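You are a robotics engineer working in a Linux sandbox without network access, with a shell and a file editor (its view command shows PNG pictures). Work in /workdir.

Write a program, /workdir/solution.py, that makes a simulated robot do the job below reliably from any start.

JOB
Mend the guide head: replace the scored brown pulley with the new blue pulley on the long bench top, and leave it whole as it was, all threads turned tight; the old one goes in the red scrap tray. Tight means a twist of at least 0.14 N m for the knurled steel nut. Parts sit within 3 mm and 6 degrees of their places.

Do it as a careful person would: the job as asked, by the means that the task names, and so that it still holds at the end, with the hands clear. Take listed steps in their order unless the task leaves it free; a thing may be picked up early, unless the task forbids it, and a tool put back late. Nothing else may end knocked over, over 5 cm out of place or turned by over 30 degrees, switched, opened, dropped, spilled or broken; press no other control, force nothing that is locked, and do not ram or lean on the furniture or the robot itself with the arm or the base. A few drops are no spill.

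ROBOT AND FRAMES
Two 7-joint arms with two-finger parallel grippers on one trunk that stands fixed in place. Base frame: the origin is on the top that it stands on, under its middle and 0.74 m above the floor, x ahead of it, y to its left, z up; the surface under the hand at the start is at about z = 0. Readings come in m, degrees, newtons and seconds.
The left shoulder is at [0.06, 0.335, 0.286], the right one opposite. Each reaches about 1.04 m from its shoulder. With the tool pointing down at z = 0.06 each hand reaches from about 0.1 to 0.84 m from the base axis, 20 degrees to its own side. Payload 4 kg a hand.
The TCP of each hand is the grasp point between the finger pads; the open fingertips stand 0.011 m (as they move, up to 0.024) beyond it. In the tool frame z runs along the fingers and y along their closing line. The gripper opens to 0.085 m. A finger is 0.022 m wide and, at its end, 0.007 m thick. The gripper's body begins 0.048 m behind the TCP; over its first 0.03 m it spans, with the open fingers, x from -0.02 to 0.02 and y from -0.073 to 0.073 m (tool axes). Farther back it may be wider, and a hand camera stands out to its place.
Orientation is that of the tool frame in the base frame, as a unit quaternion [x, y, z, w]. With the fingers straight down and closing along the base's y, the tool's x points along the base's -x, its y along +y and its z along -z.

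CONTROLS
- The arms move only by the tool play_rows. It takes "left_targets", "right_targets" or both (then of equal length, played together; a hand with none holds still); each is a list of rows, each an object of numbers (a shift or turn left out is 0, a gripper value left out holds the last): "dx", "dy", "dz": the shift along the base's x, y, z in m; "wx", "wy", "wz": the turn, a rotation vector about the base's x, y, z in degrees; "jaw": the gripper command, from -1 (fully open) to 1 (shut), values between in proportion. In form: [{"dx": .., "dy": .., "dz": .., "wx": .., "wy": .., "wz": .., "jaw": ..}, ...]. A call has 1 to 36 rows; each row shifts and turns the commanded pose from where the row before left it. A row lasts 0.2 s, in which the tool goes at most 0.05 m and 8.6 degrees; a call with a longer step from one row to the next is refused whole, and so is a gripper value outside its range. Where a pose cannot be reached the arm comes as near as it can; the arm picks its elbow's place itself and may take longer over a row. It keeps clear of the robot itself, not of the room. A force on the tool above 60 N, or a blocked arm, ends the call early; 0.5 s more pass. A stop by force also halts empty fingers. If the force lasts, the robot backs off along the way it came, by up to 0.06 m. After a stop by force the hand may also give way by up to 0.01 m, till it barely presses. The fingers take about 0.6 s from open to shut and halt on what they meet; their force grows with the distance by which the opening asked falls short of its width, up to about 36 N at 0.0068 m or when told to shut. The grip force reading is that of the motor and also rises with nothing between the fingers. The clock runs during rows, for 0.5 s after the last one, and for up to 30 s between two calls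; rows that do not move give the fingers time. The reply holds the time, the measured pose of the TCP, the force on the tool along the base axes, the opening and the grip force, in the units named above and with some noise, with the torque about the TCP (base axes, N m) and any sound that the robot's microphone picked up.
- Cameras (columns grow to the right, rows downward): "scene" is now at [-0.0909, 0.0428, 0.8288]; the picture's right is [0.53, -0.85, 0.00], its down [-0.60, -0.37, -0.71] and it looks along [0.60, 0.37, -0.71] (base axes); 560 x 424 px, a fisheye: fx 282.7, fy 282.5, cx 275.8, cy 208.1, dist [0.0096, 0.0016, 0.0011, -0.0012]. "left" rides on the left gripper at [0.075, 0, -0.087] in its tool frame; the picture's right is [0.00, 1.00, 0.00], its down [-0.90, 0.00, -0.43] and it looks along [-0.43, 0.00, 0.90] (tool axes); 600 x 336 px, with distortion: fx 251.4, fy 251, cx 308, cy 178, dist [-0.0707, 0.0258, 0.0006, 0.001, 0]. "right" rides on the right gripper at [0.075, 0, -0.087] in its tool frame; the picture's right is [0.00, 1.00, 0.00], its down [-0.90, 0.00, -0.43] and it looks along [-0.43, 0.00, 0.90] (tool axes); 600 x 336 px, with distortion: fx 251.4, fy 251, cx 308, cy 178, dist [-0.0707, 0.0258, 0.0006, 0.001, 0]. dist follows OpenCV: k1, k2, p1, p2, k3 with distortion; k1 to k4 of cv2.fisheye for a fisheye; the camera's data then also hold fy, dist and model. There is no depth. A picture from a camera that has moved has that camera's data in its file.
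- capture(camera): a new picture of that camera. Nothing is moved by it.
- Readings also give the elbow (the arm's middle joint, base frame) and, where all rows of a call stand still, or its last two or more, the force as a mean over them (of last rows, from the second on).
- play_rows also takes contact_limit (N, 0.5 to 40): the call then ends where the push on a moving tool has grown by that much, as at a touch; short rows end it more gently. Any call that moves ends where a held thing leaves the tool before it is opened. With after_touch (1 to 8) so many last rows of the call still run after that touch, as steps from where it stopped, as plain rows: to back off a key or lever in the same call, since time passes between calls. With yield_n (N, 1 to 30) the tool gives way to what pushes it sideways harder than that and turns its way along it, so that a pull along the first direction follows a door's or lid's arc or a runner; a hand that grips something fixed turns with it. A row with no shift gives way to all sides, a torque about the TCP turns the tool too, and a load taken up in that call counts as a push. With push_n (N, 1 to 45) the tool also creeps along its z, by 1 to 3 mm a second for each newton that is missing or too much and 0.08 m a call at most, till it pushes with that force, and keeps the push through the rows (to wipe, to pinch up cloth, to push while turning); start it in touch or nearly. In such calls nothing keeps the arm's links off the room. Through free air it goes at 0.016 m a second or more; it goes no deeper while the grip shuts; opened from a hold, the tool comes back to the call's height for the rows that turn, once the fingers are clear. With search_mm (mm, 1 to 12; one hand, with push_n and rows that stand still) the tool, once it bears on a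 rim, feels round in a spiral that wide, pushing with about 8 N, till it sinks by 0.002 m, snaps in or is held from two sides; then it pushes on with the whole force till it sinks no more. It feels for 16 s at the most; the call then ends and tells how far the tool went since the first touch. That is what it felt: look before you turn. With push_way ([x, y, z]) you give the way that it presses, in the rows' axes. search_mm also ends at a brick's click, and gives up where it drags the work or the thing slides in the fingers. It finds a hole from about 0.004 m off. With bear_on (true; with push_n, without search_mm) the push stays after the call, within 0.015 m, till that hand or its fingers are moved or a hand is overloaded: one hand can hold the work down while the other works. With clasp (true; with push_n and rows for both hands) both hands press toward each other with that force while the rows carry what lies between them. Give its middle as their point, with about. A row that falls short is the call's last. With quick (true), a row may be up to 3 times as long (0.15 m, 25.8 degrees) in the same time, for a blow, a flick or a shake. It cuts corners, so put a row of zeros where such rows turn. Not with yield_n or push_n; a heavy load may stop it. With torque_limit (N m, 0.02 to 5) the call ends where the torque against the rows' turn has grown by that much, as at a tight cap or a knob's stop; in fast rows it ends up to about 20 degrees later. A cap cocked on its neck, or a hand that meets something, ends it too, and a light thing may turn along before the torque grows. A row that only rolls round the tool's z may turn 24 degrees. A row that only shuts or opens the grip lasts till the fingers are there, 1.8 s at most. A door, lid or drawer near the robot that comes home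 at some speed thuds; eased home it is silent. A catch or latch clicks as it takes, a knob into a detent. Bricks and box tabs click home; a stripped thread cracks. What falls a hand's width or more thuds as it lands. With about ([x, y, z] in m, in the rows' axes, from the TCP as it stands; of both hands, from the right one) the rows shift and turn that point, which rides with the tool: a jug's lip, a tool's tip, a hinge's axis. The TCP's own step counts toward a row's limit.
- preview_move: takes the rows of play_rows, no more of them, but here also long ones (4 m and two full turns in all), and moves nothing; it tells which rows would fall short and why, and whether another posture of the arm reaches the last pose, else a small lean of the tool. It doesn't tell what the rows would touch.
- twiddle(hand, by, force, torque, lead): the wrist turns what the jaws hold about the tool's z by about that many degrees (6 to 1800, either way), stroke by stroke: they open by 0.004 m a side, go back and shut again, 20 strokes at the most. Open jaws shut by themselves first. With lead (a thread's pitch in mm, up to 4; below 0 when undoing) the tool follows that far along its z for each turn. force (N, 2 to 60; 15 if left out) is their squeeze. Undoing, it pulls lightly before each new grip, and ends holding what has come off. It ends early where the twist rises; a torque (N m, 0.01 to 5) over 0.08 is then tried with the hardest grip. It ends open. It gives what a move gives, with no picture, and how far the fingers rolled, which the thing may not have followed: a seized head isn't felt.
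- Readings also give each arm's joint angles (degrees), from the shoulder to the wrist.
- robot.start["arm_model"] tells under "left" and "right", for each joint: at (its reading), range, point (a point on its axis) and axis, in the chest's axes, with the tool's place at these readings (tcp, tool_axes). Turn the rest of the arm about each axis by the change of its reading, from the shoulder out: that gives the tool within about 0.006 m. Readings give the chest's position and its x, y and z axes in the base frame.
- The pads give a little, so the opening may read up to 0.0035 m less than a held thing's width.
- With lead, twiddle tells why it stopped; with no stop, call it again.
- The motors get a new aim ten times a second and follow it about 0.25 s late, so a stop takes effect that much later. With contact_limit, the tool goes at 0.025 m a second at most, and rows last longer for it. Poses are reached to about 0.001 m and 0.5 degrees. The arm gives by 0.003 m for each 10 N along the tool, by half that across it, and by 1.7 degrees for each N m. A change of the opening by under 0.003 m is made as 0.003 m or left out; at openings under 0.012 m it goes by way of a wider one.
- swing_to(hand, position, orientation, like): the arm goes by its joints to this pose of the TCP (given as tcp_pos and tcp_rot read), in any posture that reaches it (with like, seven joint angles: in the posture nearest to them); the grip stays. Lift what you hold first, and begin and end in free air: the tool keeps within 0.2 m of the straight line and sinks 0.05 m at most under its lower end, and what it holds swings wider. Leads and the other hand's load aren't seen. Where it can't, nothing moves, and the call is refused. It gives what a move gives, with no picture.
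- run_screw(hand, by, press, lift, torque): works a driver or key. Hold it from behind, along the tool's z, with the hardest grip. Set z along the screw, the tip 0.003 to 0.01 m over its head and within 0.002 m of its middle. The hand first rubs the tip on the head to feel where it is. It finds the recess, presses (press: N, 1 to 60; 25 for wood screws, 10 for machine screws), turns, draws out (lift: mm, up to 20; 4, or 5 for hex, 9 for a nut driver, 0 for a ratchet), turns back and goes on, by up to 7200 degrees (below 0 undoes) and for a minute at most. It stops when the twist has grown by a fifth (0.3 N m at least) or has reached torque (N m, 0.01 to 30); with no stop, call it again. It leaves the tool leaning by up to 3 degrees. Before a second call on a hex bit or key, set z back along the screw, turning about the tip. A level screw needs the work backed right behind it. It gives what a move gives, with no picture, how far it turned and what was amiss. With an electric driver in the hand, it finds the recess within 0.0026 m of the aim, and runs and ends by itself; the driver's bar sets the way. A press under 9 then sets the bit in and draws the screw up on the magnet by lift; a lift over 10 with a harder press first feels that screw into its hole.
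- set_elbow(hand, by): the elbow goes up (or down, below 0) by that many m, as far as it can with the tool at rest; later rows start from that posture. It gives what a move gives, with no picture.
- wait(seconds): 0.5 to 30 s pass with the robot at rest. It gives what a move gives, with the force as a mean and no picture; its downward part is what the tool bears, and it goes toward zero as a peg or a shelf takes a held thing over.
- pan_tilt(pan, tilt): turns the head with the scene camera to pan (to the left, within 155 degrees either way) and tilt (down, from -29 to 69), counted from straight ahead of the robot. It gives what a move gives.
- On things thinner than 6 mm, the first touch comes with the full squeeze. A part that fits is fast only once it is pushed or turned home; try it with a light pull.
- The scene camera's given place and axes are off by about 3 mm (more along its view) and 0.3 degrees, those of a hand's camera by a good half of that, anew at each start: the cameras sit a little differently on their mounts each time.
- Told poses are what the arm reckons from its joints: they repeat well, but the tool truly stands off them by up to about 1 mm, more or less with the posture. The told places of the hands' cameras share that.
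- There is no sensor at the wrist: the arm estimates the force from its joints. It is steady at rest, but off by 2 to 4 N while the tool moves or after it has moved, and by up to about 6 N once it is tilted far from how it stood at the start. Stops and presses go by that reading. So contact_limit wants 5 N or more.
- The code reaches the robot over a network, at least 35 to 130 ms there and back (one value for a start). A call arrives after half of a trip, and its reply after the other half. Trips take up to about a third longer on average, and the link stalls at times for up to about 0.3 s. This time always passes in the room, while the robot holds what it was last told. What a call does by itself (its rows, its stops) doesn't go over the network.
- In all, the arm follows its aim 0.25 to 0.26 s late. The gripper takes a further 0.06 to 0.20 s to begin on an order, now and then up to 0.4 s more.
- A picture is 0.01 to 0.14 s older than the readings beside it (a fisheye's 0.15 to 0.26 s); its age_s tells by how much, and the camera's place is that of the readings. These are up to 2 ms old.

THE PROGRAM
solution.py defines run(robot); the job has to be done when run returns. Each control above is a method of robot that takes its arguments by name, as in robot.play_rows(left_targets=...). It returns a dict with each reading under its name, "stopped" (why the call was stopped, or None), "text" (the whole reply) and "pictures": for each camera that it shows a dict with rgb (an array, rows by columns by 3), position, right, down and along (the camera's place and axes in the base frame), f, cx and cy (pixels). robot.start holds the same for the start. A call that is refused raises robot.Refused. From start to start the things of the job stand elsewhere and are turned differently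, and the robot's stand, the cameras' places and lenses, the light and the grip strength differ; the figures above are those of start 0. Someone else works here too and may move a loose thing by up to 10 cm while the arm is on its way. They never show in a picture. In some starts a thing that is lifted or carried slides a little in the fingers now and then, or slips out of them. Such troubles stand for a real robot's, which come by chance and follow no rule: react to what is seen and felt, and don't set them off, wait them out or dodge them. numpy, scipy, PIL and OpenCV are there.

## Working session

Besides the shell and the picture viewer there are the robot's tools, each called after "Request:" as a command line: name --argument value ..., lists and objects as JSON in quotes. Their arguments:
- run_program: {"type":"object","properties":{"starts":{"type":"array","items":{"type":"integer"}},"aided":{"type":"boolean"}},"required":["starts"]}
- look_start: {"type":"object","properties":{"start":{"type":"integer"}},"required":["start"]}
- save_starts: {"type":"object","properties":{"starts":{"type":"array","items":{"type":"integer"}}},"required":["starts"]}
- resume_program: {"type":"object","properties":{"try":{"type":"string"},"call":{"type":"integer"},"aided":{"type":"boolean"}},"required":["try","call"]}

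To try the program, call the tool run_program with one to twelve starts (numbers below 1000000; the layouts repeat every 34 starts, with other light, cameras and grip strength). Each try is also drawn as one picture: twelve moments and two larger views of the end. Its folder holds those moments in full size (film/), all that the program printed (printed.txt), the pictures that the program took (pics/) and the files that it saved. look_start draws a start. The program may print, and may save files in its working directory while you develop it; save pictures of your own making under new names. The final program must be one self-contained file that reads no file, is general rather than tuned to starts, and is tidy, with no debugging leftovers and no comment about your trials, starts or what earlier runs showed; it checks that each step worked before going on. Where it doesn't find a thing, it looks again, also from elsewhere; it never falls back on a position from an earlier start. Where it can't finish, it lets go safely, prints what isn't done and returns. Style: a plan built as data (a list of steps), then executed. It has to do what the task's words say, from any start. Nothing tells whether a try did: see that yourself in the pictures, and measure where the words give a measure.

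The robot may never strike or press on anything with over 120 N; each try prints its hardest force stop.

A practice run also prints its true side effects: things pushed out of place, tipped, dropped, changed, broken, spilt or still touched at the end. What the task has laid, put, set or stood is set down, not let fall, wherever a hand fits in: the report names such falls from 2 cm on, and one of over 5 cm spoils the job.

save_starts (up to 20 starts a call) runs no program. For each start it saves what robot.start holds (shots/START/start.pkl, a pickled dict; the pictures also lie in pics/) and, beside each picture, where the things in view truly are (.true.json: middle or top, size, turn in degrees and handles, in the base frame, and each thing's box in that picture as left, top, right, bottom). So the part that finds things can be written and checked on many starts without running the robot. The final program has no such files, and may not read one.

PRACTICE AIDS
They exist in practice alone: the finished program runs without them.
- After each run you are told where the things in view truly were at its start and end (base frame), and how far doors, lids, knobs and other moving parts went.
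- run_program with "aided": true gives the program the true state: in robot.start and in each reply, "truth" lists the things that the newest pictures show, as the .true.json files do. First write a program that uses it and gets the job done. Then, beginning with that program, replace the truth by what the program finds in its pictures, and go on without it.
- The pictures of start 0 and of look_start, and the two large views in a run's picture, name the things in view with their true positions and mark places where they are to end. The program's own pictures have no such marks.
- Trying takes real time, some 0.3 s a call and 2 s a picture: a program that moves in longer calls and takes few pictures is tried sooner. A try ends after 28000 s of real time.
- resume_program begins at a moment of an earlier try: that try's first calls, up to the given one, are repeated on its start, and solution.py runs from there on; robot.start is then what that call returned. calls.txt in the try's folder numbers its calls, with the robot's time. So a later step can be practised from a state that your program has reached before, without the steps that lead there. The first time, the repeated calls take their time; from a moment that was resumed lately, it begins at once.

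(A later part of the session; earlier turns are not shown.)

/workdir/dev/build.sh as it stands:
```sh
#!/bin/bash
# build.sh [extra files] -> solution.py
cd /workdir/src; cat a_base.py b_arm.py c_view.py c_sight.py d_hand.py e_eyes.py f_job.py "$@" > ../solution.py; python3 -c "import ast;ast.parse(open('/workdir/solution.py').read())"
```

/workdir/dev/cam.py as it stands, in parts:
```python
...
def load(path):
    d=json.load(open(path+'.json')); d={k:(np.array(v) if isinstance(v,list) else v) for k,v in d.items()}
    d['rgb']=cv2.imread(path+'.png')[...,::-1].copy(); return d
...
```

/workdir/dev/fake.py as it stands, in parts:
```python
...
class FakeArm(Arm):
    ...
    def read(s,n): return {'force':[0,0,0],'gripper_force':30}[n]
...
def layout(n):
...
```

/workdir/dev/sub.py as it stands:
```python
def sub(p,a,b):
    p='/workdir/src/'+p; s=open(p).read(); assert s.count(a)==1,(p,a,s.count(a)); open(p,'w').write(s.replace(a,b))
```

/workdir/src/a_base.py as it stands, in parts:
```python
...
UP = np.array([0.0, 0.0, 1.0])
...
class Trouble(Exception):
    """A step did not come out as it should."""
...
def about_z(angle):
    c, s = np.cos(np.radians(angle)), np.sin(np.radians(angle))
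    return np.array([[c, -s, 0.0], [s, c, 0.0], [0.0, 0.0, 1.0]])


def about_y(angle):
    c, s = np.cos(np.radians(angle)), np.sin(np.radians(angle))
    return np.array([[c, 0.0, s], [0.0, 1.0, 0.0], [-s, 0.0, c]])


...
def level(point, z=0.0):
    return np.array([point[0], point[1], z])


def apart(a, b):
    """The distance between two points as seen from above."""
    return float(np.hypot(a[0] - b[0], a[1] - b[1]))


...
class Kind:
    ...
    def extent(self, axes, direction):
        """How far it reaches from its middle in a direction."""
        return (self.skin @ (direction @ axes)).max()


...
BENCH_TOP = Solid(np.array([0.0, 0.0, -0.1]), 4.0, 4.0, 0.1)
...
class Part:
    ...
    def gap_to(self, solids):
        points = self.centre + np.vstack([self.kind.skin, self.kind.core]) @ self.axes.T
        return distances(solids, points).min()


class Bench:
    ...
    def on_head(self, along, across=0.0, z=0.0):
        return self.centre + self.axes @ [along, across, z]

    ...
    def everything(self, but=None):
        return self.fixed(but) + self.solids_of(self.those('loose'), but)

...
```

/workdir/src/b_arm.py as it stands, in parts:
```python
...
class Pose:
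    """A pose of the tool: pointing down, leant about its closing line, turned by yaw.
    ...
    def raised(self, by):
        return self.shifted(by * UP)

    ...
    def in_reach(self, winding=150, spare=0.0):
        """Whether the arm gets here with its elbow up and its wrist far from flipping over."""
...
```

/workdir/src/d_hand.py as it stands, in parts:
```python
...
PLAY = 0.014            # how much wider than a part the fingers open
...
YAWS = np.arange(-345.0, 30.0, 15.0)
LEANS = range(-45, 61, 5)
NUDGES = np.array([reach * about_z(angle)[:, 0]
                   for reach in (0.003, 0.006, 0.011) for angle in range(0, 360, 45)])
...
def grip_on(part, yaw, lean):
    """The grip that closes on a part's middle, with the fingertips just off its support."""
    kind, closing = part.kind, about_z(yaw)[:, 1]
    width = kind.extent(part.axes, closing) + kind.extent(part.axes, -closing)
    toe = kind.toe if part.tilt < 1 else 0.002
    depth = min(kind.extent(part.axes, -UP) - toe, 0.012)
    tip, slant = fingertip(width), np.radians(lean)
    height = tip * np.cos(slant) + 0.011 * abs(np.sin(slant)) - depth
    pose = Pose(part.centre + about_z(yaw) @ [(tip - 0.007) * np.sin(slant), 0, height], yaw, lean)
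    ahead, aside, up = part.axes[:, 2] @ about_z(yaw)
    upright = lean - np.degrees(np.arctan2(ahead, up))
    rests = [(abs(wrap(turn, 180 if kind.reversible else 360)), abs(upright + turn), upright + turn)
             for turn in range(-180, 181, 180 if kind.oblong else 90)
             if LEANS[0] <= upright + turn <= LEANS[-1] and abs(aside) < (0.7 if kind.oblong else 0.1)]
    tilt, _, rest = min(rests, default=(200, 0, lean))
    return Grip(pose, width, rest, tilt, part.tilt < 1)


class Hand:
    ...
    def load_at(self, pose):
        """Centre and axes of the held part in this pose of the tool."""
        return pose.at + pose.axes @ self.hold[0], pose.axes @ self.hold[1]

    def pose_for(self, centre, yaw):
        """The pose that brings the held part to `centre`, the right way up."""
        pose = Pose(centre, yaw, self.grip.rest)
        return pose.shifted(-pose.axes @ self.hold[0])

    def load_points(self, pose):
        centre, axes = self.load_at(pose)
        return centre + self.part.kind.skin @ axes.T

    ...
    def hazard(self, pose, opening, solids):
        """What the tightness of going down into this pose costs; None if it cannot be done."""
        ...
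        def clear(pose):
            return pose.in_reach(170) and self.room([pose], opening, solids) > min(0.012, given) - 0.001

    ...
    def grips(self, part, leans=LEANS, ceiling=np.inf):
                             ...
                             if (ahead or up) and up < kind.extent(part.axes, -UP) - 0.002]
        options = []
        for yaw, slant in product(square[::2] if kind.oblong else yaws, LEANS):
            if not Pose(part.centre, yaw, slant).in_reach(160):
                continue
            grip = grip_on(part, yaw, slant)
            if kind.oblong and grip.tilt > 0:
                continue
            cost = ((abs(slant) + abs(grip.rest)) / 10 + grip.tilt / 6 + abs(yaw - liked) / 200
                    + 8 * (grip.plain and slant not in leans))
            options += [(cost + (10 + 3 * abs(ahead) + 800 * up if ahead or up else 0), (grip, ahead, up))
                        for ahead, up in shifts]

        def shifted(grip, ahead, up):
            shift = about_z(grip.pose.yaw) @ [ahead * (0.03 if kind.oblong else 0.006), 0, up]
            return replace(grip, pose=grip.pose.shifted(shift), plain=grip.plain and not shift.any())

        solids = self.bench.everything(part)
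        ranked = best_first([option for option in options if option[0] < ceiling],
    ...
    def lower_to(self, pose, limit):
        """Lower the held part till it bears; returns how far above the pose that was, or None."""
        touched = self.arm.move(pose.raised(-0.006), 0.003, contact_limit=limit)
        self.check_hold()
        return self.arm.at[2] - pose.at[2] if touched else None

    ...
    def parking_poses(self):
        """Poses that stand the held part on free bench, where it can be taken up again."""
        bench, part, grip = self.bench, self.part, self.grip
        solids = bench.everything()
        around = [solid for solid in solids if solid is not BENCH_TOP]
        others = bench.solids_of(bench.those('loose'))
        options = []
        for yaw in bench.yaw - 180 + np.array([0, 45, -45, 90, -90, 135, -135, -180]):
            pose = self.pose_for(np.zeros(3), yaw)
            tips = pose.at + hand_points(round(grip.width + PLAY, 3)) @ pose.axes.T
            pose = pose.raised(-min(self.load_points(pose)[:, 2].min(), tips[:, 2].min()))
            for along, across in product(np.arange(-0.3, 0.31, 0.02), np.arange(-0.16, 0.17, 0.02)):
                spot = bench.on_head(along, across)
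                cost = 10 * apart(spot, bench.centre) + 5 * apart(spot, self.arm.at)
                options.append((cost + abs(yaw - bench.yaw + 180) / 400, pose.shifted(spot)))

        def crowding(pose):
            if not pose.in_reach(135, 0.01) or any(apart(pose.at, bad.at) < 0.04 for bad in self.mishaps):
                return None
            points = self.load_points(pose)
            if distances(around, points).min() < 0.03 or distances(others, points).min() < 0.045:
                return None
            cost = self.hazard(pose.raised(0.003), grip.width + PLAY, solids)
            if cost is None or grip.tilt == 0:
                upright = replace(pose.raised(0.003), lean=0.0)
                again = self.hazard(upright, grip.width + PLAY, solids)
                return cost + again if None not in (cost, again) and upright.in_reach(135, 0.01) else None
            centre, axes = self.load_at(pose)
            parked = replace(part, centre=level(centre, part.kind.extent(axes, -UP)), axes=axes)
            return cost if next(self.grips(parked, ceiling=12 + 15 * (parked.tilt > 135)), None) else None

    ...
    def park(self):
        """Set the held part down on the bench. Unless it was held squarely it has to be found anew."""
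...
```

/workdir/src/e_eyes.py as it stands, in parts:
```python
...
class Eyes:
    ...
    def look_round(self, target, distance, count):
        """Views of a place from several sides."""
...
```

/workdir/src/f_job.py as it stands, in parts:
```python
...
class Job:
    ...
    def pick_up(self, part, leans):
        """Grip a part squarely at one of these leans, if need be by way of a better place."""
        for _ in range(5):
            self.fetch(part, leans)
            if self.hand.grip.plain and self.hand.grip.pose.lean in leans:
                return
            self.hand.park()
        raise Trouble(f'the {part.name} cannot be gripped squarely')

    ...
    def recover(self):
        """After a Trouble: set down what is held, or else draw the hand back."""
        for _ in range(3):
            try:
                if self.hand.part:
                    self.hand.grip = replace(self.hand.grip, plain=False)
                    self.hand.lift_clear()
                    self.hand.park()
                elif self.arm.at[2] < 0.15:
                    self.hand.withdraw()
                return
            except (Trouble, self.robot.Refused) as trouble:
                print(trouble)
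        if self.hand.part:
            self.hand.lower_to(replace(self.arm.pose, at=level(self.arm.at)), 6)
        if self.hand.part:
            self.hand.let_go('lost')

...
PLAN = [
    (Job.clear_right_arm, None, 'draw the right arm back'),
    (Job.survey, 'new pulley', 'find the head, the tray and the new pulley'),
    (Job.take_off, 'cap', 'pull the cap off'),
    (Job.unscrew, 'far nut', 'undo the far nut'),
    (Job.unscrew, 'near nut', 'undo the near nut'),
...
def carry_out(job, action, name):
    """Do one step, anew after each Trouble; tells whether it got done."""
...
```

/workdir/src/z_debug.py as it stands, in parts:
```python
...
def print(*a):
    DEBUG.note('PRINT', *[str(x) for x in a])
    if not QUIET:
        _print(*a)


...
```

```bash
cd /workdir && cat > dev/t_flip.py <<'E'
# coverage: a part lies upside down or on its side somewhere; the planner alone has to get it upright in the fingers
exec(open('/workdir/dev/fake.py').read())
from multiprocessing import Pool
import io,contextlib
class R: Refused=ZeroDivisionError
WHO=os.environ.get('WHO','near nut'); TILTS=[int(x) for x in os.environ.get('TILTS','180,90').split(',')]
def one(a):
    n,seed=a; rng=np.random.default_rng(seed+1000*n)
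    job=layout(n); job.robot=R; b,h,e=job.bench,job.hand,job.eyes
    upto={'near nut':11,'cap':13,'spacer':9,'new pulley':8,'bridge':10}[WHO]
    for act,name,_ in PLAN[2:upto]: act(job,b.parts[name])
    p=b.parts[WHO]; out=[]; start=job.arm.pose; saved={k:(q.state,q.centre,q.axes) for k,q in b.parts.items()}
    true={}; log=[]
    lg=h.let_go
    def let_go(state):
        log.append(f'put y{job.arm.pose.yaw:.0f} l{job.arm.pose.lean:.0f} @{((job.arm.at-b.centre)@b.axes)[:2].round(2)}')
        lg(state); ax=p.axes
        true.update(centre=level(p.centre,p.kind.extent(ax,-UP)),axes=ax)
    h.let_go=let_go
    co=h.close_on
    def close_on(part,g): log.append(f'get y{g.pose.yaw:.0f} l{g.pose.lean:.0f}'); co(part,g)
    h.close_on=close_on
    def search(part,views=None):
        part.state,part.centre,part.axes='loose',true['centre'],true['axes']
        if part.kind.reversible and part.tilt>90: part.axes=part.axes*[1,-1,-1]
        if len(e.look_round(part.centre,.18,3))<2: raise Trouble('no views')
    e.search=search
    for k in range(int(os.environ.get('K',2))):
        for kk,q in b.parts.items(): q.state,q.centre,q.axes=saved[kk]
        job.arm.pose=start; h.mishaps=[]; h.part=None; tilt=TILTS[k%len(TILTS)]; log.clear()
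        while True:
            p.axes=about_z(rng.uniform(0,360))@(about_y(tilt) if not p.kind.oblong else about_z(90)@about_y(tilt)@about_z(-90))
            p.centre=b.on_head(rng.uniform(-.22,.22),rng.uniform(-.19,.17),p.kind.extent(p.axes,-UP))
            if p.gap_to([s for s in b.everything(p) if s is not BENCH_TOP])>0.002: break
        true.update(centre=p.centre,axes=p.axes); at=p.centre.copy(); p.state='lost'; t=time.time()
        f=io.StringIO()
        with contextlib.redirect_stdout(f): ok=carry_out(job,lambda j,q:j.pick_up(q,(0,5,-5,10,-10)),WHO)
        L=f.getvalue().split('\n')[:-1]
        out.append((ok,len(L),len(log),f"{n} t{tilt} {((at-b.centre)@b.axes)[:2].round(3)} ok={ok} {time.time()-t:.0f}s {sorted(set(L))} x{len(L)} {'; '.join(log[:9])}"))
    return out
N=[int(x) for x in sys.argv[2:]] or range(34); a=m=k=g=0
with Pool(2) as pool:
    for o in pool.imap(one,[(n,int(sys.argv[1])) for n in N]):
        for ok,tr,ng,l in o:
            a+=1; m+=not ok; k+=tr>0; g+=ng
            if tr or not ok or os.environ.get('V'): print(l,flush=True)
print(a,'cases',k,'with trouble',m,'failed',g/a,'moves each')
E
time V=1 python3 dev/t_flip.py 1 32 0 1 2 3 4 5 10 | cut -c1-330
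```

```text
32 t180 [-0.131 -0.129] ok=False 5s ['there is no clear way for the arm'] x24 get y-315 l-30; put y-315 l-30 @[-0.14 -0.13]; get y-315 l-30; put y-315 l-30 @[-0.14 -0.13]; get y-315 l-30; put y-315 l-30 @[-0.14 -0.13]; get y-315 l-30; put y-315 l-30 @[-0.14 -0.13]; get y-315 l-30
32 t90 [-0.138 -0.115] ok=True 2s [] x0 get y-89 l0; put y-135 l0 @[-0.1 -0.1]; get y-315 l-40; put y-270 l50 @[ 0.29 -0.15]; get y-135 l0
0 t180 [ 0.198 -0.138] ok=False 5s ['there is no clear way for the arm'] x24 get y-60 l-30; put y-60 l-30 @[ 0.2  -0.13]; get y-60 l-30; put y-60 l-30 @[ 0.2  -0.13]; get y-60 l-30; put y-60 l-30 @[ 0.2  -0.13]; get y-60 l-30; put y-60 l-30 @[ 0.2  -0.13]; get y-60 l-30
0 t90 [ 0.127 -0.081] ok=True 1s [] x0 get y-61 l0; put y-135 l0 @[-0.02 -0.1 ]; get y-135 l-45; put y-270 l45 @[ 0.31 -0.15]; get y-135 l0
1 t180 [-0.213 -0.122] ok=False 6s ['there is no clear way for the arm'] x24 get y-255 l-30; put y-255 l-30 @[-0.22 -0.13]; get y-255 l-30; put y-255 l-30 @[-0.22 -0.13]; get y-255 l-30; put y-255 l-30 @[-0.22 -0.13]; get y-300 l-30; put y-300 l-30 @[-0.22 -0.12]; get y-120 l-45
1 t90 [-0.186 -0.118] ok=False 7s ['there is no clear way for the arm'] x24 get y-231 l0; put y-135 l0 @[-0.08 -0.1 ]; get y-135 l-45; put y-135 l-45 @[-0.07 -0.1 ]; get y-135 l-45; put y-135 l-45 @[-0.07 -0.1 ]; get y-135 l-45; put y-135 l-45 @[-0.07 -0.1 ]; get y-135 l-45
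2 t180 [-0.03  -0.069] ok=False 6s ['there is no clear way for the arm'] x24 get y-225 l0; put y-135 l0 @[-0.16 -0.08]; get y-135 l-35; put y-135 l-35 @[-0.15 -0.08]; get y-135 l-35; put y-135 l-35 @[-0.15 -0.08]; get y-135 l-35; put y-135 l-35 @[-0.15 -0.08]; get y-135 l-35
2 t90 [-0.012  0.074] ok=True 0s [] x0 get y-93 l-45; put y-270 l45 @[ 0.27 -0.15]; get y-135 l0
3 t180 [0.145 0.096] ok=False 9s ['there is no clear way for the arm'] x24 get y-135 l-45; put y-135 l-45 @[0.16 0.1 ]; get y-135 l-45; put y-135 l-45 @[0.16 0.1 ]; get y-135 l-45; put y-135 l-45 @[0.16 0.1 ]; get y-135 l-45; put y-135 l-45 @[0.16 0.1 ]; get y-135 l-45
3 t90 [-0.191  0.056] ok=False 5s ['there is no clear way for the arm'] x24 get y-281 l-35; put y-281 l-35 @[-0.2   0.05]; get y-281 l-35; put y-281 l-35 @[-0.2   0.05]; get y-281 l-35; put y-281 l-35 @[-0.2   0.05]; get y-281 l-35; put y-281 l-35 @[-0.2   0.05]; get y-281 l-35
4 t180 [ 0.027 -0.073] ok=False 6s ['there is no clear way for the arm'] x24 get y-150 l-30; put y-150 l-30 @[ 0.03 -0.08]; get y-150 l-30; put y-150 l-30 @[ 0.03 -0.08]; get y-150 l-30; put y-150 l-30 @[ 0.03 -0.08]; get y-150 l-30; put y-150 l-30 @[ 0.03 -0.08]; get y-150 l-30
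4 t90 [-0.219  0.021] ok=False 5s ['there is no clear way for the arm'] x24 get y-165 l-30; put y-165 l-30 @[-0.21  0.02]; get y-165 l-30; put y-165 l-30 @[-0.21  0.02]; get y-165 l-30; put y-165 l-30 @[-0.21  0.02]; get y-165 l-30; put y-165 l-30 @[-0.21  0.02]; get y-165 l-30
5 t180 [ 0.169 -0.029] ok=False 7s ['there is no clear way for the arm'] x24 get y-90 l-45; put y-90 l-45 @[ 0.18 -0.02]; get y-90 l-45; put y-90 l-45 @[ 0.18 -0.02]; get y-90 l-45; put y-90 l-45 @[ 0.18 -0.02]; get y-90 l-45; put y-90 l-45 @[ 0.18 -0.02]; get y-90 l-45
5 t90 [ 0.217 -0.143] ok=True 1s [] x0 get y-185 l10; put y-90 l10 @[ 0.18 -0.06]; get y-270 l-30; put y-270 l60 @[ 0.29 -0.11]; get y-135 l0
10 t180 [ 0.057 -0.068] ok=False 6s ['there is no clear way for the arm'] x24 get y-255 l-30; put y-255 l-30 @[ 0.05 -0.08]; get y-255 l-30; put y-255 l-30 @[ 0.05 -0.08]; get y-225 l0; put y-135 l0 @[ 0.04 -0.1 ]; get y-285 l-40; put y-285 l-40 @[ 0.03 -0.11]; get y-285 l-40
10 t90 [-0.087 -0.091] ok=False 5s ['there is no clear way for the arm'] x24 get y-49 l0; put y-135 l0 @[ 0.04 -0.1 ]; get y-135 l-35; put y-135 l-35 @[ 0.05 -0.1 ]; get y-135 l-35; put y-135 l-35 @[ 0.05 -0.1 ]; get y-135 l-35; put y-135 l-35 @[ 0.05 -0.1 ]; get y-135 l-35
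16 cases 12 with trouble 12 failed 10.625 moves each
real	0m53.599s
user	1m43.549s
sys	0m0.694s
```

```bash
cd /workdir && python3 - <<'E'
import pickle
d=pickle.load(open('shots/0/start.pkl','rb'))
m=d['arm_model']['left']
for k,v in m.items(): print(k,v)
E
cat > dev/t_map.py <<'E'
exec(open('/workdir/dev/fake.py').read())
for n in map(int,sys.argv[1:]):
    job=layout(n); b,h=job.bench,job.hand
    for act,name,_ in PLAN[2:11]: act(job,b.parts[name])
    p=b.parts['near nut']; solids=b.everything(p); around=[s for s in solids if s is not BENCH_TOP]; out=[]
    for lean in (-45,-40,-35,-30,20,25,30,35,40,45):
        c=c2=0
        for along,across in product(np.arange(-.3,.31,.04),np.arange(-.16,.17,.04)):
            q=replace(p,centre=b.on_head(along,across,.009))
            if q.gap_to(around)<.03: continue
            ok=ok2=False
            for yaw in YAWS:
                g=grip_on(q,yaw,lean)
                if g.pose.in_reach(150,.01) and h.hazard(g.pose.raised(.003),g.width+PLAY,solids) is not None:
                    ok=True; ok2|=g.pose.in_reach(135,.01)
            c+=ok; c2+=ok2
        out.append(f'{lean}:{c}/{c2}')
    print(n,*out,flush=True)
E
python3 dev/t_map.py 0 1 2 3 10 18 32
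```

```text
at [-2.49, 6.25, 29.92, 87.98, -3.11, 86.62, -147.57]
range [[-175.0, 175.0], [-126.0, 126.0], [-175.0, 175.0], [2.0, 145.0], [-175.0, 175.0], [-117.0, 117.0], [-175.0, 175.0]]
point [[0.06, 0.33, -0.1283], [0.0598, 0.3354, 0.0], [0.0824, 0.3427, 0.2092], [0.1086, 0.3383, 0.4179], [0.2876, 0.4446, 0.4053], [0.3769, 0.5012, 0.399], [0.377, 0.501, 0.2315]]
axis [[0.0, 0.0, -1.0], [-0.0435, 0.9991, 0.0], [0.1088, 0.0047, 0.9941], [-0.5331, 0.8443, 0.0543], [0.8424, 0.5356, -0.0592], [-0.5366, 0.8439, 0.0001], [-0.0003, 0.0, -1.0]]
slides [False, False, False, False, False, False, False]
tcp [0.3769, 0.501, 0.0895]
tool_axes [[-1.0, -0.0004, 0.0003], [-0.0004, 1.0, 0.0], [-0.0003, 0.0, -1.0]]
0 -45:60/60 -40:60/60 -35:60/60 -30:60/60 20:26/14 25:20/10 30:14/5 35:11/2 40:9/1 45:8/1
1 -45:59/59 -40:59/59 -35:59/59 -30:59/59 20:26/14 25:20/9 30:14/5 35:10/2 40:8/1 45:7/1
2 -45:47/47 -40:48/48 -35:48/48 -30:48/48 20:16/15 25:16/12 30:16/8 35:13/5 40:11/2 45:10/2
3 -45:53/53 -40:54/54 -35:54/54 -30:54/54 20:21/17 25:18/13 30:17/8 35:14/5 40:12/2 45:11/2
10 -45:58/58 -40:58/58 -35:58/58 -30:55/55 20:20/14 25:15/9 30:14/5 35:11/2 40:8/2 45:8/1
18 -45:51/51 -40:51/51 -35:51/51 -30:47/47 20:15/12 25:12/7 30:12/3 35:9/0 40:6/0 45:6/0
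32 -45:52/52 -40:53/53 -35:53/53 -30:53/53 20:20/16 25:17/12 30:16/8 35:13/5 40:11/2 45:10/2
```

```bash
cd /workdir && python3 - <<'E'
exec(open('/workdir/dev/sub.py').read())
sub('d_hand.py','LEANS = range(-45, 61, 5)\n','LEANS = range(-45, 51, 5)\nTOPPLE = 20             # how far from level a part may be set down and still settle as meant\n')
sub('d_hand.py','''             if LEANS[0] <= upright + turn <= LEANS[-1] and''','''             if LEANS[0] - TOPPLE <= upright + turn <= LEANS[-1] and''')
sub('d_hand.py','''    def pose_for(self, centre, yaw):
        """The pose that brings the held part to `centre`, the right way up."""
        pose = Pose(centre, yaw, self.grip.rest)
''','''    def pose_for(self, centre, yaw, short=0):
        """The pose that brings the held part to `centre`, the right way up or `short` of that."""
        pose = Pose(centre, yaw, self.grip.rest - short * np.sign(self.grip.rest))
''')
sub('d_hand.py','''        for yaw in bench.yaw - 180 + np.array([0, 45, -45, 90, -90, 135, -135, -180]):
            pose = self.pose_for(np.zeros(3), yaw)
''','''        for yaw, short in product(YAWS, (0, TOPPLE / 2, TOPPLE) if abs(grip.rest) > 25 else (0,)):
            pose = self.pose_for(np.zeros(3), yaw, short)
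''')
sub('d_hand.py','''                cost = 10 * apart(spot, bench.centre) + 5 * apart(spot, self.arm.at)
''','''                cost = 10 * apart(spot, bench.centre) + 5 * apart(spot, self.arm.at) + short / 10
''')
sub('d_hand.py','''            if not pose.in_reach(135, 0.01) or any(''','''            if not pose.in_reach(spare=0.01) or any(''')
sub('d_hand.py','''            centre, axes = self.load_at(pose)
            parked = replace(''','''            centre, axes = self.load_at(pose)[0], self.load_at(replace(pose, lean=grip.rest))[1]
            parked = replace(''')
s=open('dev/t_flip.py').read()
s=s.replace("        lg(state); ax=p.axes\n","        ax=h.load_at(replace(job.arm.pose,lean=h.grip.rest if abs(h.grip.rest-job.arm.pose.lean)<21 else h.grip.pose.lean))[1]; lg(state)\n")
open('dev/t_flip.py','w').write(s)
E
time V=1 python3 dev/t_flip.py 1 32 0 1 2 3 4 5 10 | cut -c1-330
```

```text
32 t180 [-0.131 -0.129] ok=True 5s [] x0 get y-315 l-40; put y-240 l50 @[0.26 0.08]; get y-60 l30; put y-135 l-60 @[0.16 0.08]; get y-135 l0
32 t90 [-0.138 -0.115] ok=True 3s [] x0 get y-89 l0; put y-135 l0 @[-0.12 -0.1 ]; get y-315 l-40; put y-240 l50 @[ 0.22 -0.15]; get y-135 l0
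0 t180 [ 0.198 -0.138] ok=True 3s [] x0 get y-225 l25; put y-75 l-65 @[ 0.15 -0.04]; get y-75 l30; put y-150 l-60 @[-0.   -0.08]; get y-195 l0
0 t90 [ 0.127 -0.081] ok=True 1s [] x0 get y-241 l25; put y-150 l-65 @[-0.   -0.08]; get y-195 l0
1 t180 [-0.213 -0.122] ok=True 3s [] x0 get y-270 l-40; put y-105 l30 @[ 0.07 -0.11]; get y-285 l25; put y-300 l-65 @[ 0.04 -0.08]; get y-195 l0
1 t90 [-0.186 -0.118] ok=True 2s [] x0 get y-231 l0; put y-135 l0 @[-0.08 -0.1 ]; get y-135 l-45; put y-270 l35 @[ 0.09 -0.11]; get y-135 l0
2 t180 [-0.012  0.074] ok=True 2s [] x0 get y-105 l-45; put y-240 l45 @[0.24 0.08]; get y-60 l25; put y-120 l-65 @[0.14 0.06]; get y-225 l0
2 t90 [ 0.153 -0.098] ok=True 3s [] x0 get y-53 l0; put y-60 l0 @[0.14 0.08]; get y-60 l25; put y-120 l-65 @[0.14 0.06]; get y-225 l0
3 t180 [0.145 0.096] ok=True 2s [] x0 get y-135 l-45; put y-240 l45 @[0.24 0.08]; get y-60 l30; put y-135 l-60 @[0.16 0.08]; get y-135 l0
3 t90 [-0.191  0.056] ok=True 3s [] x0 get y-281 l-40; put y-255 l50 @[ 0.21 -0.15]; get y-135 l0
4 t180 [ 0.027 -0.073] ok=True 4s [] x0 get y-45 l0; put y-120 l0 @[0.06 0.1 ]; get y-150 l-45; put y-240 l45 @[0.24 0.08]; get y-60 l30; put y-135 l-60 @[0.08 0.08]; get y-195 l0
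4 t90 [-0.219  0.021] ok=True 2s [] x0 get y-165 l-30; put y-135 l-30 @[-0.03  0.1 ]; get y-135 l-45; put y-240 l45 @[0.24 0.07]; get y-135 l0
5 t180 [ 0.169 -0.029] ok=True 2s [] x0 get y-90 l-45; put y-270 l45 @[ 0.19 -0.05]; get y-90 l30; put y-120 l-60 @[ 0.18 -0.06]; get y-135 l0
5 t90 [ 0.217 -0.143] ok=True 2s [] x0 get y-185 l10; put y-120 l10 @[ 0.16 -0.08]; get y-120 l25; put y-105 l-65 @[ 0.15 -0.05]; get y-195 l0
10 t180 [ 0.057 -0.068] ok=True 3s [] x0 get y-270 l-40; put y-90 l30 @[ 0.09 -0.11]; get y-270 l25; put y-285 l-65 @[ 0.03 -0.09]; get y-195 l0
10 t90 [-0.087 -0.091] ok=True 2s [] x0 get y-49 l0; put y-135 l0 @[ 0.04 -0.1 ]; get y-135 l-40; put y-90 l30 @[ 0.09 -0.11]; get y-135 l0
16 cases 0 with trouble 0 failed 4.875 moves each
real	0m58.289s
user	1m51.898s
sys	0m1.046s
```

```bash
cd /workdir && python3 - <<'E'
exec(open('/workdir/dev/sub.py').read())
sub('d_hand.py','''    def pose_for(self, centre, yaw, short=0):
        """The pose that brings the held part to `centre`, the right way up or `short` of that."""
        pose = Pose(centre, yaw, self.grip.rest - short * np.sign(self.grip.rest))
''','''    def pose_for(self, centre, yaw, short=0):
        """The pose that brings the held part to `centre`, the right way up or `short` of that."""
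        pose = Pose(centre, yaw, max(self.grip.rest - short * np.sign(self.grip.rest), LEANS[0]))
''')
sub('d_hand.py','''                cost = 10 * apart(spot, bench.centre) + 5 * apart(spot, self.arm.at) + short / 10
''','''                cost = 10 * apart(spot, bench.centre) + 5 * apart(spot, self.arm.at) + short / 10
''')
sub('d_hand.py','''            cost = ((abs(slant) + abs(grip.rest)) / 10 + grip.tilt / 6 + abs(yaw - liked) / 200
                    + 8 * (grip.plain and slant not in leans))
''','''            cost = ((abs(slant) + abs(grip.rest) + max(LEANS[0] - grip.rest, 0)) / 10 + grip.tilt / 6
                    + abs(yaw - liked) / 200 + 8 * (grip.plain and slant not in leans))
''')
E
time V=1 python3 dev/t_flip.py 1 32 0 1 2 3 4 5 10 | cut -c1-330
```

```text
32 t180 [-0.131 -0.129] ok=True 5s [] x0 get y-315 l-40; put y-240 l50 @[0.26 0.08]; get y-60 l35; put y-120 l-45 @[0.17 0.08]; get y-135 l0
32 t90 [-0.138 -0.115] ok=True 3s [] x0 get y-89 l0; put y-135 l0 @[-0.12 -0.1 ]; get y-315 l-40; put y-240 l50 @[ 0.22 -0.15]; get y-135 l0
0 t180 [ 0.198 -0.138] ok=True 3s [] x0 get y-240 l40; put y-120 l-45 @[-0.   -0.12]; get y-300 l-45; put y-270 l45 @[ 0.13 -0.13]; get y-135 l0
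0 t90 [ 0.127 -0.081] ok=True 1s [] x0 get y-241 l25; put y-135 l-45 @[-0.01 -0.1 ]; get y-135 l0
1 t180 [-0.213 -0.122] ok=True 4s [] x0 get y-270 l-40; put y-105 l30 @[ 0.07 -0.11]; get y-285 l25; put y-135 l-45 @[-0.05 -0.12]; get y-135 l0
1 t90 [-0.186 -0.118] ok=True 2s [] x0 get y-231 l0; put y-135 l0 @[-0.08 -0.1 ]; get y-135 l-45; put y-270 l35 @[ 0.09 -0.11]; get y-135 l0
2 t180 [-0.012  0.074] ok=True 3s [] x0 get y-105 l-45; put y-240 l45 @[0.24 0.08]; get y-60 l25; put y-120 l-45 @[0.17 0.08]; get y-135 l0
2 t90 [ 0.153 -0.098] ok=True 4s [] x0 get y-53 l0; put y-60 l0 @[0.14 0.08]; get y-60 l25; put y-135 l-45 @[0.15 0.1 ]; get y-135 l0
3 t180 [0.145 0.096] ok=True 2s [] x0 get y-135 l-45; put y-240 l45 @[0.24 0.08]; get y-60 l35; put y-120 l-45 @[0.17 0.08]; get y-135 l0
3 t90 [-0.191  0.056] ok=True 4s [] x0 get y-281 l-40; put y-255 l50 @[ 0.21 -0.15]; get y-135 l0
4 t180 [ 0.027 -0.073] ok=True 4s [] x0 get y-45 l0; put y-120 l0 @[0.06 0.1 ]; get y-150 l-45; put y-240 l45 @[0.24 0.08]; get y-60 l35; put y-135 l-45 @[0.07 0.1 ]; get y-135 l0
4 t90 [-0.219  0.021] ok=True 2s [] x0 get y-165 l-30; put y-135 l-30 @[-0.03  0.1 ]; get y-135 l-45; put y-240 l45 @[0.24 0.07]; get y-135 l0
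5 t180 [ 0.169 -0.029] ok=True 2s [] x0 get y-90 l-45; put y-270 l45 @[ 0.19 -0.05]; get y-90 l40; put y-135 l-45 @[ 0.17 -0.08]; get y-135 l0
5 t90 [ 0.217 -0.143] ok=True 2s [] x0 get y-185 l10; put y-120 l10 @[ 0.16 -0.08]; get y-120 l25; put y-135 l-45 @[ 0.17 -0.08]; get y-135 l0
10 t180 [ 0.057 -0.068] ok=True 5s [] x0 get y-270 l-40; put y-90 l30 @[ 0.09 -0.11]; get y-270 l25; put y-135 l-45 @[0.15 0.1 ]; get y-135 l0
10 t90 [-0.087 -0.091] ok=True 2s [] x0 get y-49 l0; put y-135 l0 @[ 0.04 -0.1 ]; get y-135 l-40; put y-90 l30 @[ 0.09 -0.11]; get y-135 l0
16 cases 0 with trouble 0 failed 4.875 moves each
real	1m5.014s
user	2m1.620s
sys	0m1.310s
```

```bash
cd /workdir && python3 - <<'E'
exec(open('/workdir/dev/sub.py').read())
sub('f_job.py','''        if self.hand.part:
            self.hand.lower_to(replace(''','''        if self.hand.part:
            self.hand.mishaps.append(self.hand.grip.pose)
            self.hand.lower_to(replace(''')
E
time K=4 python3 dev/t_flip.py 2 | cut -c1-330;
```

```text
18 t90 [ 0.171 -0.06 ] ok=False 22s ['the near nut cannot be gripped squarely'] x6 get y-107 l0; put y-150 l0 @[ 0.13 -0.1 ]; get y-150 l0; put y-150 l0 @[ 0.14 -0.1 ]; get y-150 l0; put y-150 l0 @[ 0.14 -0.1 ]; get y-150 l0; put y-150 l0 @[ 0.14 -0.1 ]; get y-150 l0
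136 cases 1 with trouble 1 failed 5.301470588235294 moves each
real	5m30.557s
user	10m52.569s
sys	0m2.965s
```

```bash
cd /workdir && time WHO=cap K=2 python3 dev/t_flip.py 3 | cut -c1-330; WHO=spacer TILTS=90 K=1 python3 dev/t_flip.py 3 | cut -c1-330; WHO='new pulley' TILTS=90 K=1 python3 dev/t_flip.py 3 | cut -c1-330
```

```text
68 cases 0 with trouble 0 failed 5.264705882352941 moves each
34 cases 0 with trouble 0 failed 4.176470588235294 moves each
Still running in the background as job /tmp/bash_jobs.1000/4d03affb8a32 (pid 7414).
real	4m34.012s
user	8m59.277s
sys	0m2.348s
```

```bash
cd /workdir && sleep 30; cat /tmp/bash_jobs.1000/4d03affb8a32/stdout; python3 - <<'E'
exec(open('/workdir/dev/sub.py').read())
sub('f_job.py','''            if self.hand.grip.plain and self.hand.grip.pose.lean in leans:
                return
            self.hand.park()
''','''            grip = self.hand.grip
            if grip.plain and grip.pose.lean in leans:
                return
            if grip.tilt > part.tilt - 45:      # this grip does not right it: that was a bad place
                self.hand.mishaps.append(grip.pose)
            self.hand.park()
''')
E
V=1 K=4 python3 dev/t_flip.py 2 18 | cut -c1-330
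```

```text
68 cases 0 with trouble 0 failed 5.264705882352941 moves each
34 cases 0 with trouble 0 failed 4.176470588235294 moves each
34 cases 0 with trouble 0 failed 3.764705882352941 moves each
18 t180 [-0.207 -0.136] ok=True 4s [] x0 get y-285 l-40; put y-240 l50 @[0.26 0.08]; get y-60 l30; put y-120 l-45 @[0.17 0.08]; get y-135 l0
18 t90 [-0.193 -0.106] ok=True 3s [] x0 get y-284 l-40; put y-240 l50 @[0.26 0.07]; get y-135 l0
18 t180 [-0.182  0.073] ok=True 3s [] x0 get y-210 l-45; put y-240 l45 @[0.26 0.08]; get y-60 l25; put y-120 l-45 @[0.17 0.08]; get y-135 l0
18 t90 [ 0.171 -0.06 ] ok=True 4s [] x0 get y-107 l0; put y-150 l0 @[ 0.13 -0.1 ]; get y-150 l0; put y-135 l0 @[0.16 0.08]; get y-135 l-40; put y-240 l50 @[0.26 0.07]; get y-135 l0
4 cases 0 with trouble 0 failed 5.0 moves each
```

```bash
cd /workdir && dev/build.sh y_drop.py z_debug.py && for s in 131 133 134; do grep -vE '^   [0-9]+ (preview)|PIC' runs/027_start$s/log.txt | grep -B7 -A14 'TROUBLE close_on' | grep -vE '^   [0-9]+ t' | cut -c1-200; done; cat dev/t_roam.py
```

```text
 H reach_for <near nut loose [0.3598, 0.5167, 0.009] t0> -> G([0.3598, 0.5167, 0.029] y-135 l0) w0.024 rest0 tilt0.0 True cpu0.0
 E check <near nut loose [0.3598, 0.5172, 0.009] t0> -> True cpu0.0
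  TRUE near nut err mm [-0.2, 0.2, 0.0] tilt 0 est 0
TROUBLE close_on the fingers did not find the near nut
PRINT the fingers did not find the near nut
 J stroke_for <near nut lost [0.3598, 0.5172, 0.009] t0> -> G([0.2852, 0.2999, 0.098] y-200 l0) w0.024 rest0 tilt0.0 True 140.0 cpu0.0
 V identify <near nut lost [0.3598, 0.5172, 0.009] t0> -> <near nut lost [0.4233, 0.4988, 0.0093] t0> cpu3.5
 E search <near nut loose [0.4233, 0.4988, 0.0093] t0> -> None cpu4.2
  TRUE near nut err mm [0.3, -0.2, 0.3] tilt 0 est 0
 H reach_for <near nut loose [0.4233, 0.4988, 0.0093] t0> -> G([0.4233, 0.4988, 0.0293] y-135 l0) w0.024 rest-0 tilt0.0 True cpu0.0
 H reach_for <cap loose [0.4176, 0.3194, 0.0075] t0> -> G([0.4176, 0.3194, 0.027] y-75 l0) w0.018 rest0 tilt0.0 True cpu0.0
 E check <cap loose [0.4179, 0.3201, 0.0075] t0> -> True cpu0.1
  TRUE cap err mm [-0.1, 1.1, -0.5] tilt 0 est 0
TROUBLE close_on the fingers did not find the cap
PRINT the fingers did not find the cap
 V identify <cap lost [0.4179, 0.3201, 0.0075] t0> -> <cap lost [0.3528, 0.2609, 0.0073] t0> cpu2.0
 E search <cap loose [0.3528, 0.2609, 0.0073] t0> -> None cpu2.7
  TRUE cap err mm [-0.2, 0.9, -0.7] tilt 0 est 0
 H reach_for <cap loose [0.3528, 0.2609, 0.0073] t0> -> G([0.3528, 0.2609, 0.0268] y-75 l0) w0.018 rest-0 tilt0.0 True cpu0.0
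 E check <cap loose [0.3529, 0.2609, 0.0073] t0> -> True cpu0.1
 H reach_for <spacer loose [0.4884, 0.3885, 0.006] t0> -> G([0.4884, 0.3885, 0.0255] y-120 l0) w0.018 rest0 tilt0.0 True cpu0.0
 E check <spacer loose [0.4886, 0.3886, 0.006] t0> -> True cpu0.1
  TRUE spacer err mm [0.6, 0.6, -0.0] tilt 0 est 0
TROUBLE close_on the fingers did not find the spacer
PRINT the fingers did not find the spacer
 V identify <spacer lost [0.4886, 0.3886, 0.006] t0> -> <spacer lost [0.5661, 0.3326, 0.005] t0> cpu1.3
 E search <spacer loose [0.5661, 0.3326, 0.005] t0> -> None cpu1.9
  TRUE spacer err mm [0.1, 0.6, -1.0] tilt 0 est 0
 H reach_for <spacer loose [0.5661, 0.3326, 0.005] t0> -> G([0.569, 0.3377, 0.0268] y-120 l-20) w0.018 rest-20 tilt0.0 True cpu0.2
 E check <spacer loose [0.5664, 0.3325, 0.005] t0> -> True cpu0.1
import re,glob,sys,numpy as np,collections
S=collections.defaultdict(lambda:collections.defaultdict(list))
for f in glob.glob(f'/workdir/runs/{sys.argv[1]}_*/log.txt'):
    v=None
    for l in open(f):
        if l.startswith('VARIANT'): v=l.split()[1]
        if v is None: continue
        s=S[v]
        if l.startswith('GO'): s['go'].append(l)
        if ' preview ' in l: s['prev'].append(l)
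        if 'leant' in l: s['leant'].append(l)
        if 'swing_to' in l: s['swing'].append(l)
        if 'set_elbow' in l: s['up'].append(l)
        m=re.search(r' j (\[.*?\]) el ([\d.]+) sag([-\d.]+)',l)
        if m: s['j'].append(eval(m.group(1))+[float(m.group(2)),float(m.group(3))])
        if 'out of reach' in l: s['oor'].append(l)
for v in sorted(S):
    s=S[v]; J=np.array(s['j'])
    print(v,'go',len(s['go']),'noway',sum(' False tangled' in l for l in s['go']),'exc',sum('EXC' in l for l in s['go']),'tangled',sum('tangled True' in l for l in s['go']),
      {k:len(s[k]) for k in('prev','leant','swing','up','oor')},'j6<0',(J[:,5]<0).sum(),'el min',J[:,7].min(),'sag',np.quantile(J[:,8],[.5,.9,1]).round(2))
    if len(sys.argv)>2:
        for l in s['leant']+[l for l in s['go'] if 'EXC' in l]: print('   ',l.strip()[:250])
```

Request:
run_program --starts '[0,1,2,3,10,18,21,134]' --aided true

```text
start 0: the program ran to its end; ended at 1883 s after 1025 calls; force stops 0; side effects: head nut0 on the floor; head cap on the floor; picture: runs/028_start0/film.png
truly, at the start (base frame, m): blue pulley middle [0.379, 0.393, 0.039], turned -135.0 degrees; blue pulley middle [0.369, 0.272, 0.009], turned 59.0 degrees; blue pulley middle [0.286, 0.3, 0.039], turned -135.0 degrees; black bridge bar middle [0.332, 0.346, 0.065], turned -135.0 degrees; knurled steel nut middle [0.379, 0.393, 0.078], turned -135.0 degrees; knurled steel nut middle [0.286, 0.3, 0.078], turned -135.0 degrees; yellow axle cap middle [0.332, 0.346, 0.077], turned -135.0 degrees; scored brown pulley middle [0.332, 0.346, 0.039], turned -135.0 degrees; head scrap top [0.544, 0.502, 0.004], turned -135.0 degrees; leaflet middle [0.55, 0.148, 0.133], turned -131.0 degrees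; red scrap tray middle [0.544, 0.502, 0.018], turned -135.0 degrees
truly, at the end (base frame, m): blue pulley middle [0.379, 0.394, 0.039], turned -136.0 degrees; brass spacer middle [0.379, 0.393, 0.054], turned -136.0 degrees; blue pulley middle [0.376, 0.248, 0.009], turned 57.0 degrees; brass spacer middle [0.308, 0.432, 0.008], turned 147.0 degrees; blue pulley middle [0.285, 0.3, 0.039], turned -134.0 degrees; brass spacer middle [0.285, 0.3, 0.054], turned -132.0 degrees; black bridge bar middle [0.375, 0.297, 0.005], turned -142.0 degrees; knurled steel nut middle [0.398, 0.155, 0.012], turned -45.0 degrees; scored brown pulley middle [0.346, 0.502, 0.009], turned 7.0 degrees; head scrap top [0.544, 0.502, 0.004], turned -135.0 degrees; red scrap tray middle [0.544, 0.502, 0.018], turned -135.0 degrees

start 1: the program ran to its end; ended at 1560 s after 804 calls; force stops 0; side effects: none; picture: runs/028_start1/film.png
truly, at the start (base frame, m): blue pulley middle [0.379, 0.393, 0.039], turned -135.0 degrees; blue pulley middle [0.178, 0.313, 0.009], turned 118.0 degrees; blue pulley middle [0.286, 0.3, 0.039], turned -135.0 degrees; brass spacer middle [0.286, 0.3, 0.054], turned -135.0 degrees; black bridge bar middle [0.332, 0.346, 0.065], turned -135.0 degrees; knurled steel nut middle [0.379, 0.393, 0.078], turned -135.0 degrees; knurled steel nut middle [0.286, 0.3, 0.078], turned -135.0 degrees; yellow axle cap middle [0.332, 0.346, 0.077], turned -135.0 degrees; scored brown pulley middle [0.332, 0.346, 0.039], turned -135.0 degrees; head scrap top [0.544, 0.502, 0.004], turned -135.0 degrees; leaflet middle [0.55, 0.167, 0.133], turned -123.0 degrees; red scrap tray middle [0.544, 0.502, 0.018], turned -135.0 degrees
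truly, at the end (base frame, m):

start 2: the program ran to its end; ended at 1443 s after 761 calls; force stops 0; side effects: head nut0 on the floor; head cap on the floor; picture: runs/028_start2/film.png
truly, at the start (base frame, m): blue pulley middle [0.379, 0.393, 0.039], turned -135.0 degrees; blue pulley middle [0.058, 0.207, 0.009], turned -137.0 degrees; brass spacer middle [0.332, 0.346, 0.054], turned -135.0 degrees; blue pulley middle [0.286, 0.3, 0.039], turned -135.0 degrees; brass spacer middle [0.286, 0.3, 0.054], turned -135.0 degrees; black bridge bar middle [0.332, 0.346, 0.065], turned -135.0 degrees; knurled steel nut middle [0.379, 0.393, 0.078], turned -135.0 degrees; knurled steel nut middle [0.286, 0.3, 0.078], turned -135.0 degrees; yellow axle cap middle [0.332, 0.346, 0.077], turned -135.0 degrees; scored brown pulley middle [0.332, 0.346, 0.039], turned -135.0 degrees; head scrap top [0.544, 0.502, 0.004], turned -135.0 degrees; leaflet middle [0.434, 0.113, 0.133], turned -127.0 degrees; red scrap tray middle [0.544, 0.502, 0.018], turned -135.0 degrees
truly, at the end (base frame, m):

start 3: the program ran to its end; ended at 1291 s after 678 calls; force stops 0; side effects: head nut0 on the floor; picture: runs/028_start3/film.png
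truly, at the start (base frame, m): blue pulley middle [0.379, 0.393, 0.039], turned -135.0 degrees; blue pulley middle [0.206, 0.334, 0.009], turned 44.0 degrees; blue pulley middle [0.286, 0.3, 0.039], turned -135.0 degrees; brass spacer middle [0.286, 0.3, 0.054], turned -135.0 degrees; black bridge bar middle [0.332, 0.346, 0.065], turned -135.0 degrees; knurled steel nut middle [0.379, 0.393, 0.078], turned -135.0 degrees; knurled steel nut middle [0.286, 0.3, 0.078], turned -135.0 degrees; yellow axle cap middle [0.332, 0.346, 0.077], turned -135.0 degrees; scored brown pulley middle [0.332, 0.346, 0.039], turned -135.0 degrees; head scrap top [0.544, 0.502, 0.004], turned -135.0 degrees; leaflet middle [0.431, 0.081, 0.133], turned -124.0 degrees; red scrap tray middle [0.544, 0.502, 0.018], turned -135.0 degrees
truly, at the end (base frame, m):

start 10: the program ran to its end; ended at 1214 s after 656 calls; force stops 0; side effects: none; picture: runs/028_start10/film.png
truly, at the start (base frame, m): blue pulley middle [0.344, 0.429, 0.039], turned -135.0 degrees; blue pulley middle [0.376, 0.354, 0.009], turned 120.0 degrees; blue pulley middle [0.25, 0.335, 0.039], turned -135.0 degrees; black bridge bar middle [0.297, 0.382, 0.065], turned -135.0 degrees; knurled steel nut middle [0.344, 0.429, 0.078], turned -135.0 degrees; knurled steel nut middle [0.25, 0.335, 0.078], turned -135.0 degrees; yellow axle cap middle [0.297, 0.382, 0.077], turned -135.0 degrees; scored brown pulley middle [0.297, 0.382, 0.039], turned -135.0 degrees; head scrap top [0.509, 0.537, 0.004], turned -135.0 degrees; red scrap tray middle [0.509, 0.537, 0.018], turned -135.0 degrees; leaflet middle [0.494, 0.168, 0.133], turned -123.0 degrees
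truly, at the end (base frame, m): blue pulley middle [0.344, 0.429, 0.039], turned -135.0 degrees; blue pulley middle [0.318, 0.28, 0.009], turned 115.0 degrees; brass spacer middle [0.297, 0.382, 0.054], turned -135.0 degrees; blue pulley middle [0.25, 0.335, 0.039], turned -135.0 degrees; brass spacer middle [0.25, 0.335, 0.054], turned -135.0 degrees; black bridge bar middle [0.297, 0.382, 0.065], turned -135.0 degrees; knurled steel nut middle [0.228, 0.394, 0.012], turned 0.0 degrees; knurled steel nut middle [0.311, 0.225, 0.009], turned -126.0 degrees; yellow axle cap middle [0.31, 0.51, 0.008], turned -152.0 degrees; scored brown pulley middle [0.297, 0.382, 0.039], turned -135.0 degrees; head scrap top [0.509, 0.537, 0.004], turned -135.0 degrees; leaflet middle [0.494, 0.168, 0.133], turned -123.0 degrees

start 18: the program ran to its end; ended at 1402 s after 701 calls; force stops 0; side effects: head nut0 on the floor; head cap on the floor; picture: runs/028_start18/film.png
truly, at the start (base frame, m): blue pulley middle [0.344, 0.429, 0.039], turned -135.0 degrees; brass spacer middle [0.344, 0.429, 0.054], turned -135.0 degrees; blue pulley middle [0.184, 0.243, 0.009], turned -101.0 degrees; brass spacer middle [0.297, 0.382, 0.054], turned -135.0 degrees; blue pulley middle [0.25, 0.335, 0.039], turned -135.0 degrees; brass spacer middle [0.25, 0.335, 0.054], turned -135.0 degrees; black bridge bar middle [0.297, 0.382, 0.065], turned -135.0 degrees; knurled steel nut middle [0.344, 0.429, 0.078], turned -135.0 degrees; knurled steel nut middle [0.25, 0.335, 0.078], turned -135.0 degrees; yellow axle cap middle [0.297, 0.382, 0.077], turned -135.0 degrees; scored brown pulley middle [0.297, 0.382, 0.039], turned -135.0 degrees; head scrap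 top [0.509, 0.537, 0.004], turned -135.0 degrees; red scrap tray middle [0.509, 0.537, 0.018], turned -135.0 degrees; leaflet middle [0.55, 0.292, 0.133], turned -145.0 degrees
truly, at the end (base frame, m):

start 21: the program ran to its end; ended at 1738 s after 902 calls; force stops 0; side effects: head nut0 on the floor; head nut1 on the floor; picture: runs/028_start21/film.png
truly, at the start (base frame, m): blue pulley middle [0.379, 0.393, 0.039], turned -135.0 degrees; blue pulley middle [0.032, 0.238, 0.009], turned 141.0 degrees; blue pulley middle [0.286, 0.3, 0.039], turned -135.0 degrees; black bridge bar middle [0.332, 0.346, 0.065], turned -135.0 degrees; knurled steel nut middle [0.379, 0.393, 0.078], turned -135.0 degrees; knurled steel nut middle [0.286, 0.3, 0.078], turned -135.0 degrees; yellow axle cap middle [0.332, 0.346, 0.077], turned -135.0 degrees; scored brown pulley middle [0.332, 0.346, 0.039], turned -135.0 degrees; head scrap top [0.544, 0.502, 0.004], turned -135.0 degrees; leaflet middle [0.51, 0.152, 0.133], turned -143.0 degrees; red scrap tray middle [0.544, 0.502, 0.018], turned -135.0 degrees
truly, at the end (base frame, m): blue pulley middle [0.379, 0.394, 0.039], turned -134.0 degrees; brass spacer middle [0.379, 0.393, 0.054], turned -142.0 degrees; blue pulley middle [0.032, 0.238, 0.009], turned 141.0 degrees; brass spacer middle [0.314, 0.431, 0.006], turned 44.0 degrees; blue pulley middle [0.286, 0.299, 0.039], turned -135.0 degrees; brass spacer middle [0.286, 0.3, 0.054], turned -122.0 degrees; black bridge bar middle [0.295, 0.472, 0.005], turned -147.0 degrees; yellow axle cap middle [0.353, 0.19, 0.008], turned 64.0 degrees; scored brown pulley middle [0.474, 0.346, 0.009], turned -75.0 degrees; head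 scrap top [0.544, 0.502, 0.004], turned -135.0 degrees; leaflet middle [0.51, 0.152, 0.133], turned -143.0 degrees; red scrap tray middle [0.544, 0.502, 0.018], turned -135.0 degrees

start 134: the program ran to its end; ended at 785 s after 428 calls; force stops 0; side effects: head cap on the floor; head worn was dropped, not set down; picture: runs/028_start134/film.png
truly, at the start (base frame, m): blue pulley middle [0.379, 0.393, 0.039], turned -135.0 degrees; brass spacer middle [0.379, 0.393, 0.054], turned -135.0 degrees; blue pulley middle [0.221, 0.221, 0.009], turned 157.0 degrees; brass spacer middle [0.332, 0.346, 0.054], turned -135.0 degrees; blue pulley middle [0.286, 0.3, 0.039], turned -135.0 degrees; brass spacer middle [0.286, 0.3, 0.054], turned -135.0 degrees; black bridge bar middle [0.332, 0.346, 0.065], turned -135.0 degrees; knurled steel nut middle [0.379, 0.393, 0.078], turned -135.0 degrees; knurled steel nut middle [0.286, 0.3, 0.078], turned -135.0 degrees; yellow axle cap middle [0.332, 0.346, 0.077], turned -135.0 degrees; scored brown pulley middle [0.332, 0.346, 0.039], turned -135.0 degrees; head scrap top [0.544, 0.502, 0.004], turned -135.0 degrees; leaflet middle [0.448, 0.102, 0.133], turned -117.0 degrees; red scrap tray middle [0.544, 0.502, 0.018], turned -135.0 degrees
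truly, at the end (base frame, m): blue pulley middle [0.379, 0.393, 0.039], turned -135.0 degrees; brass spacer middle [0.379, 0.393, 0.054], turned -135.0 degrees; blue pulley middle [0.221, 0.221, 0.009], turned 157.0 degrees; brass spacer middle [0.211, 0.52, 0.008], turned 92.0 degrees; blue pulley middle [0.285, 0.299, 0.039], turned -132.0 degrees; brass spacer middle [0.286, 0.3, 0.054], turned -132.0 degrees; black bridge bar middle [0.4, 0.314, 0.012], turned -131.0 degrees; knurled steel nut middle [0.19, 0.515, 0.009], turned 109.0 degrees; knurled steel nut middle [0.116, 0.38, 0.013], turned -130.0 degrees; scored brown pulley middle [0.157, 0.422, 0.009], turned 114.0 degrees; head scrap top [0.544, 0.502, 0.004], turned -135.0 degrees
```

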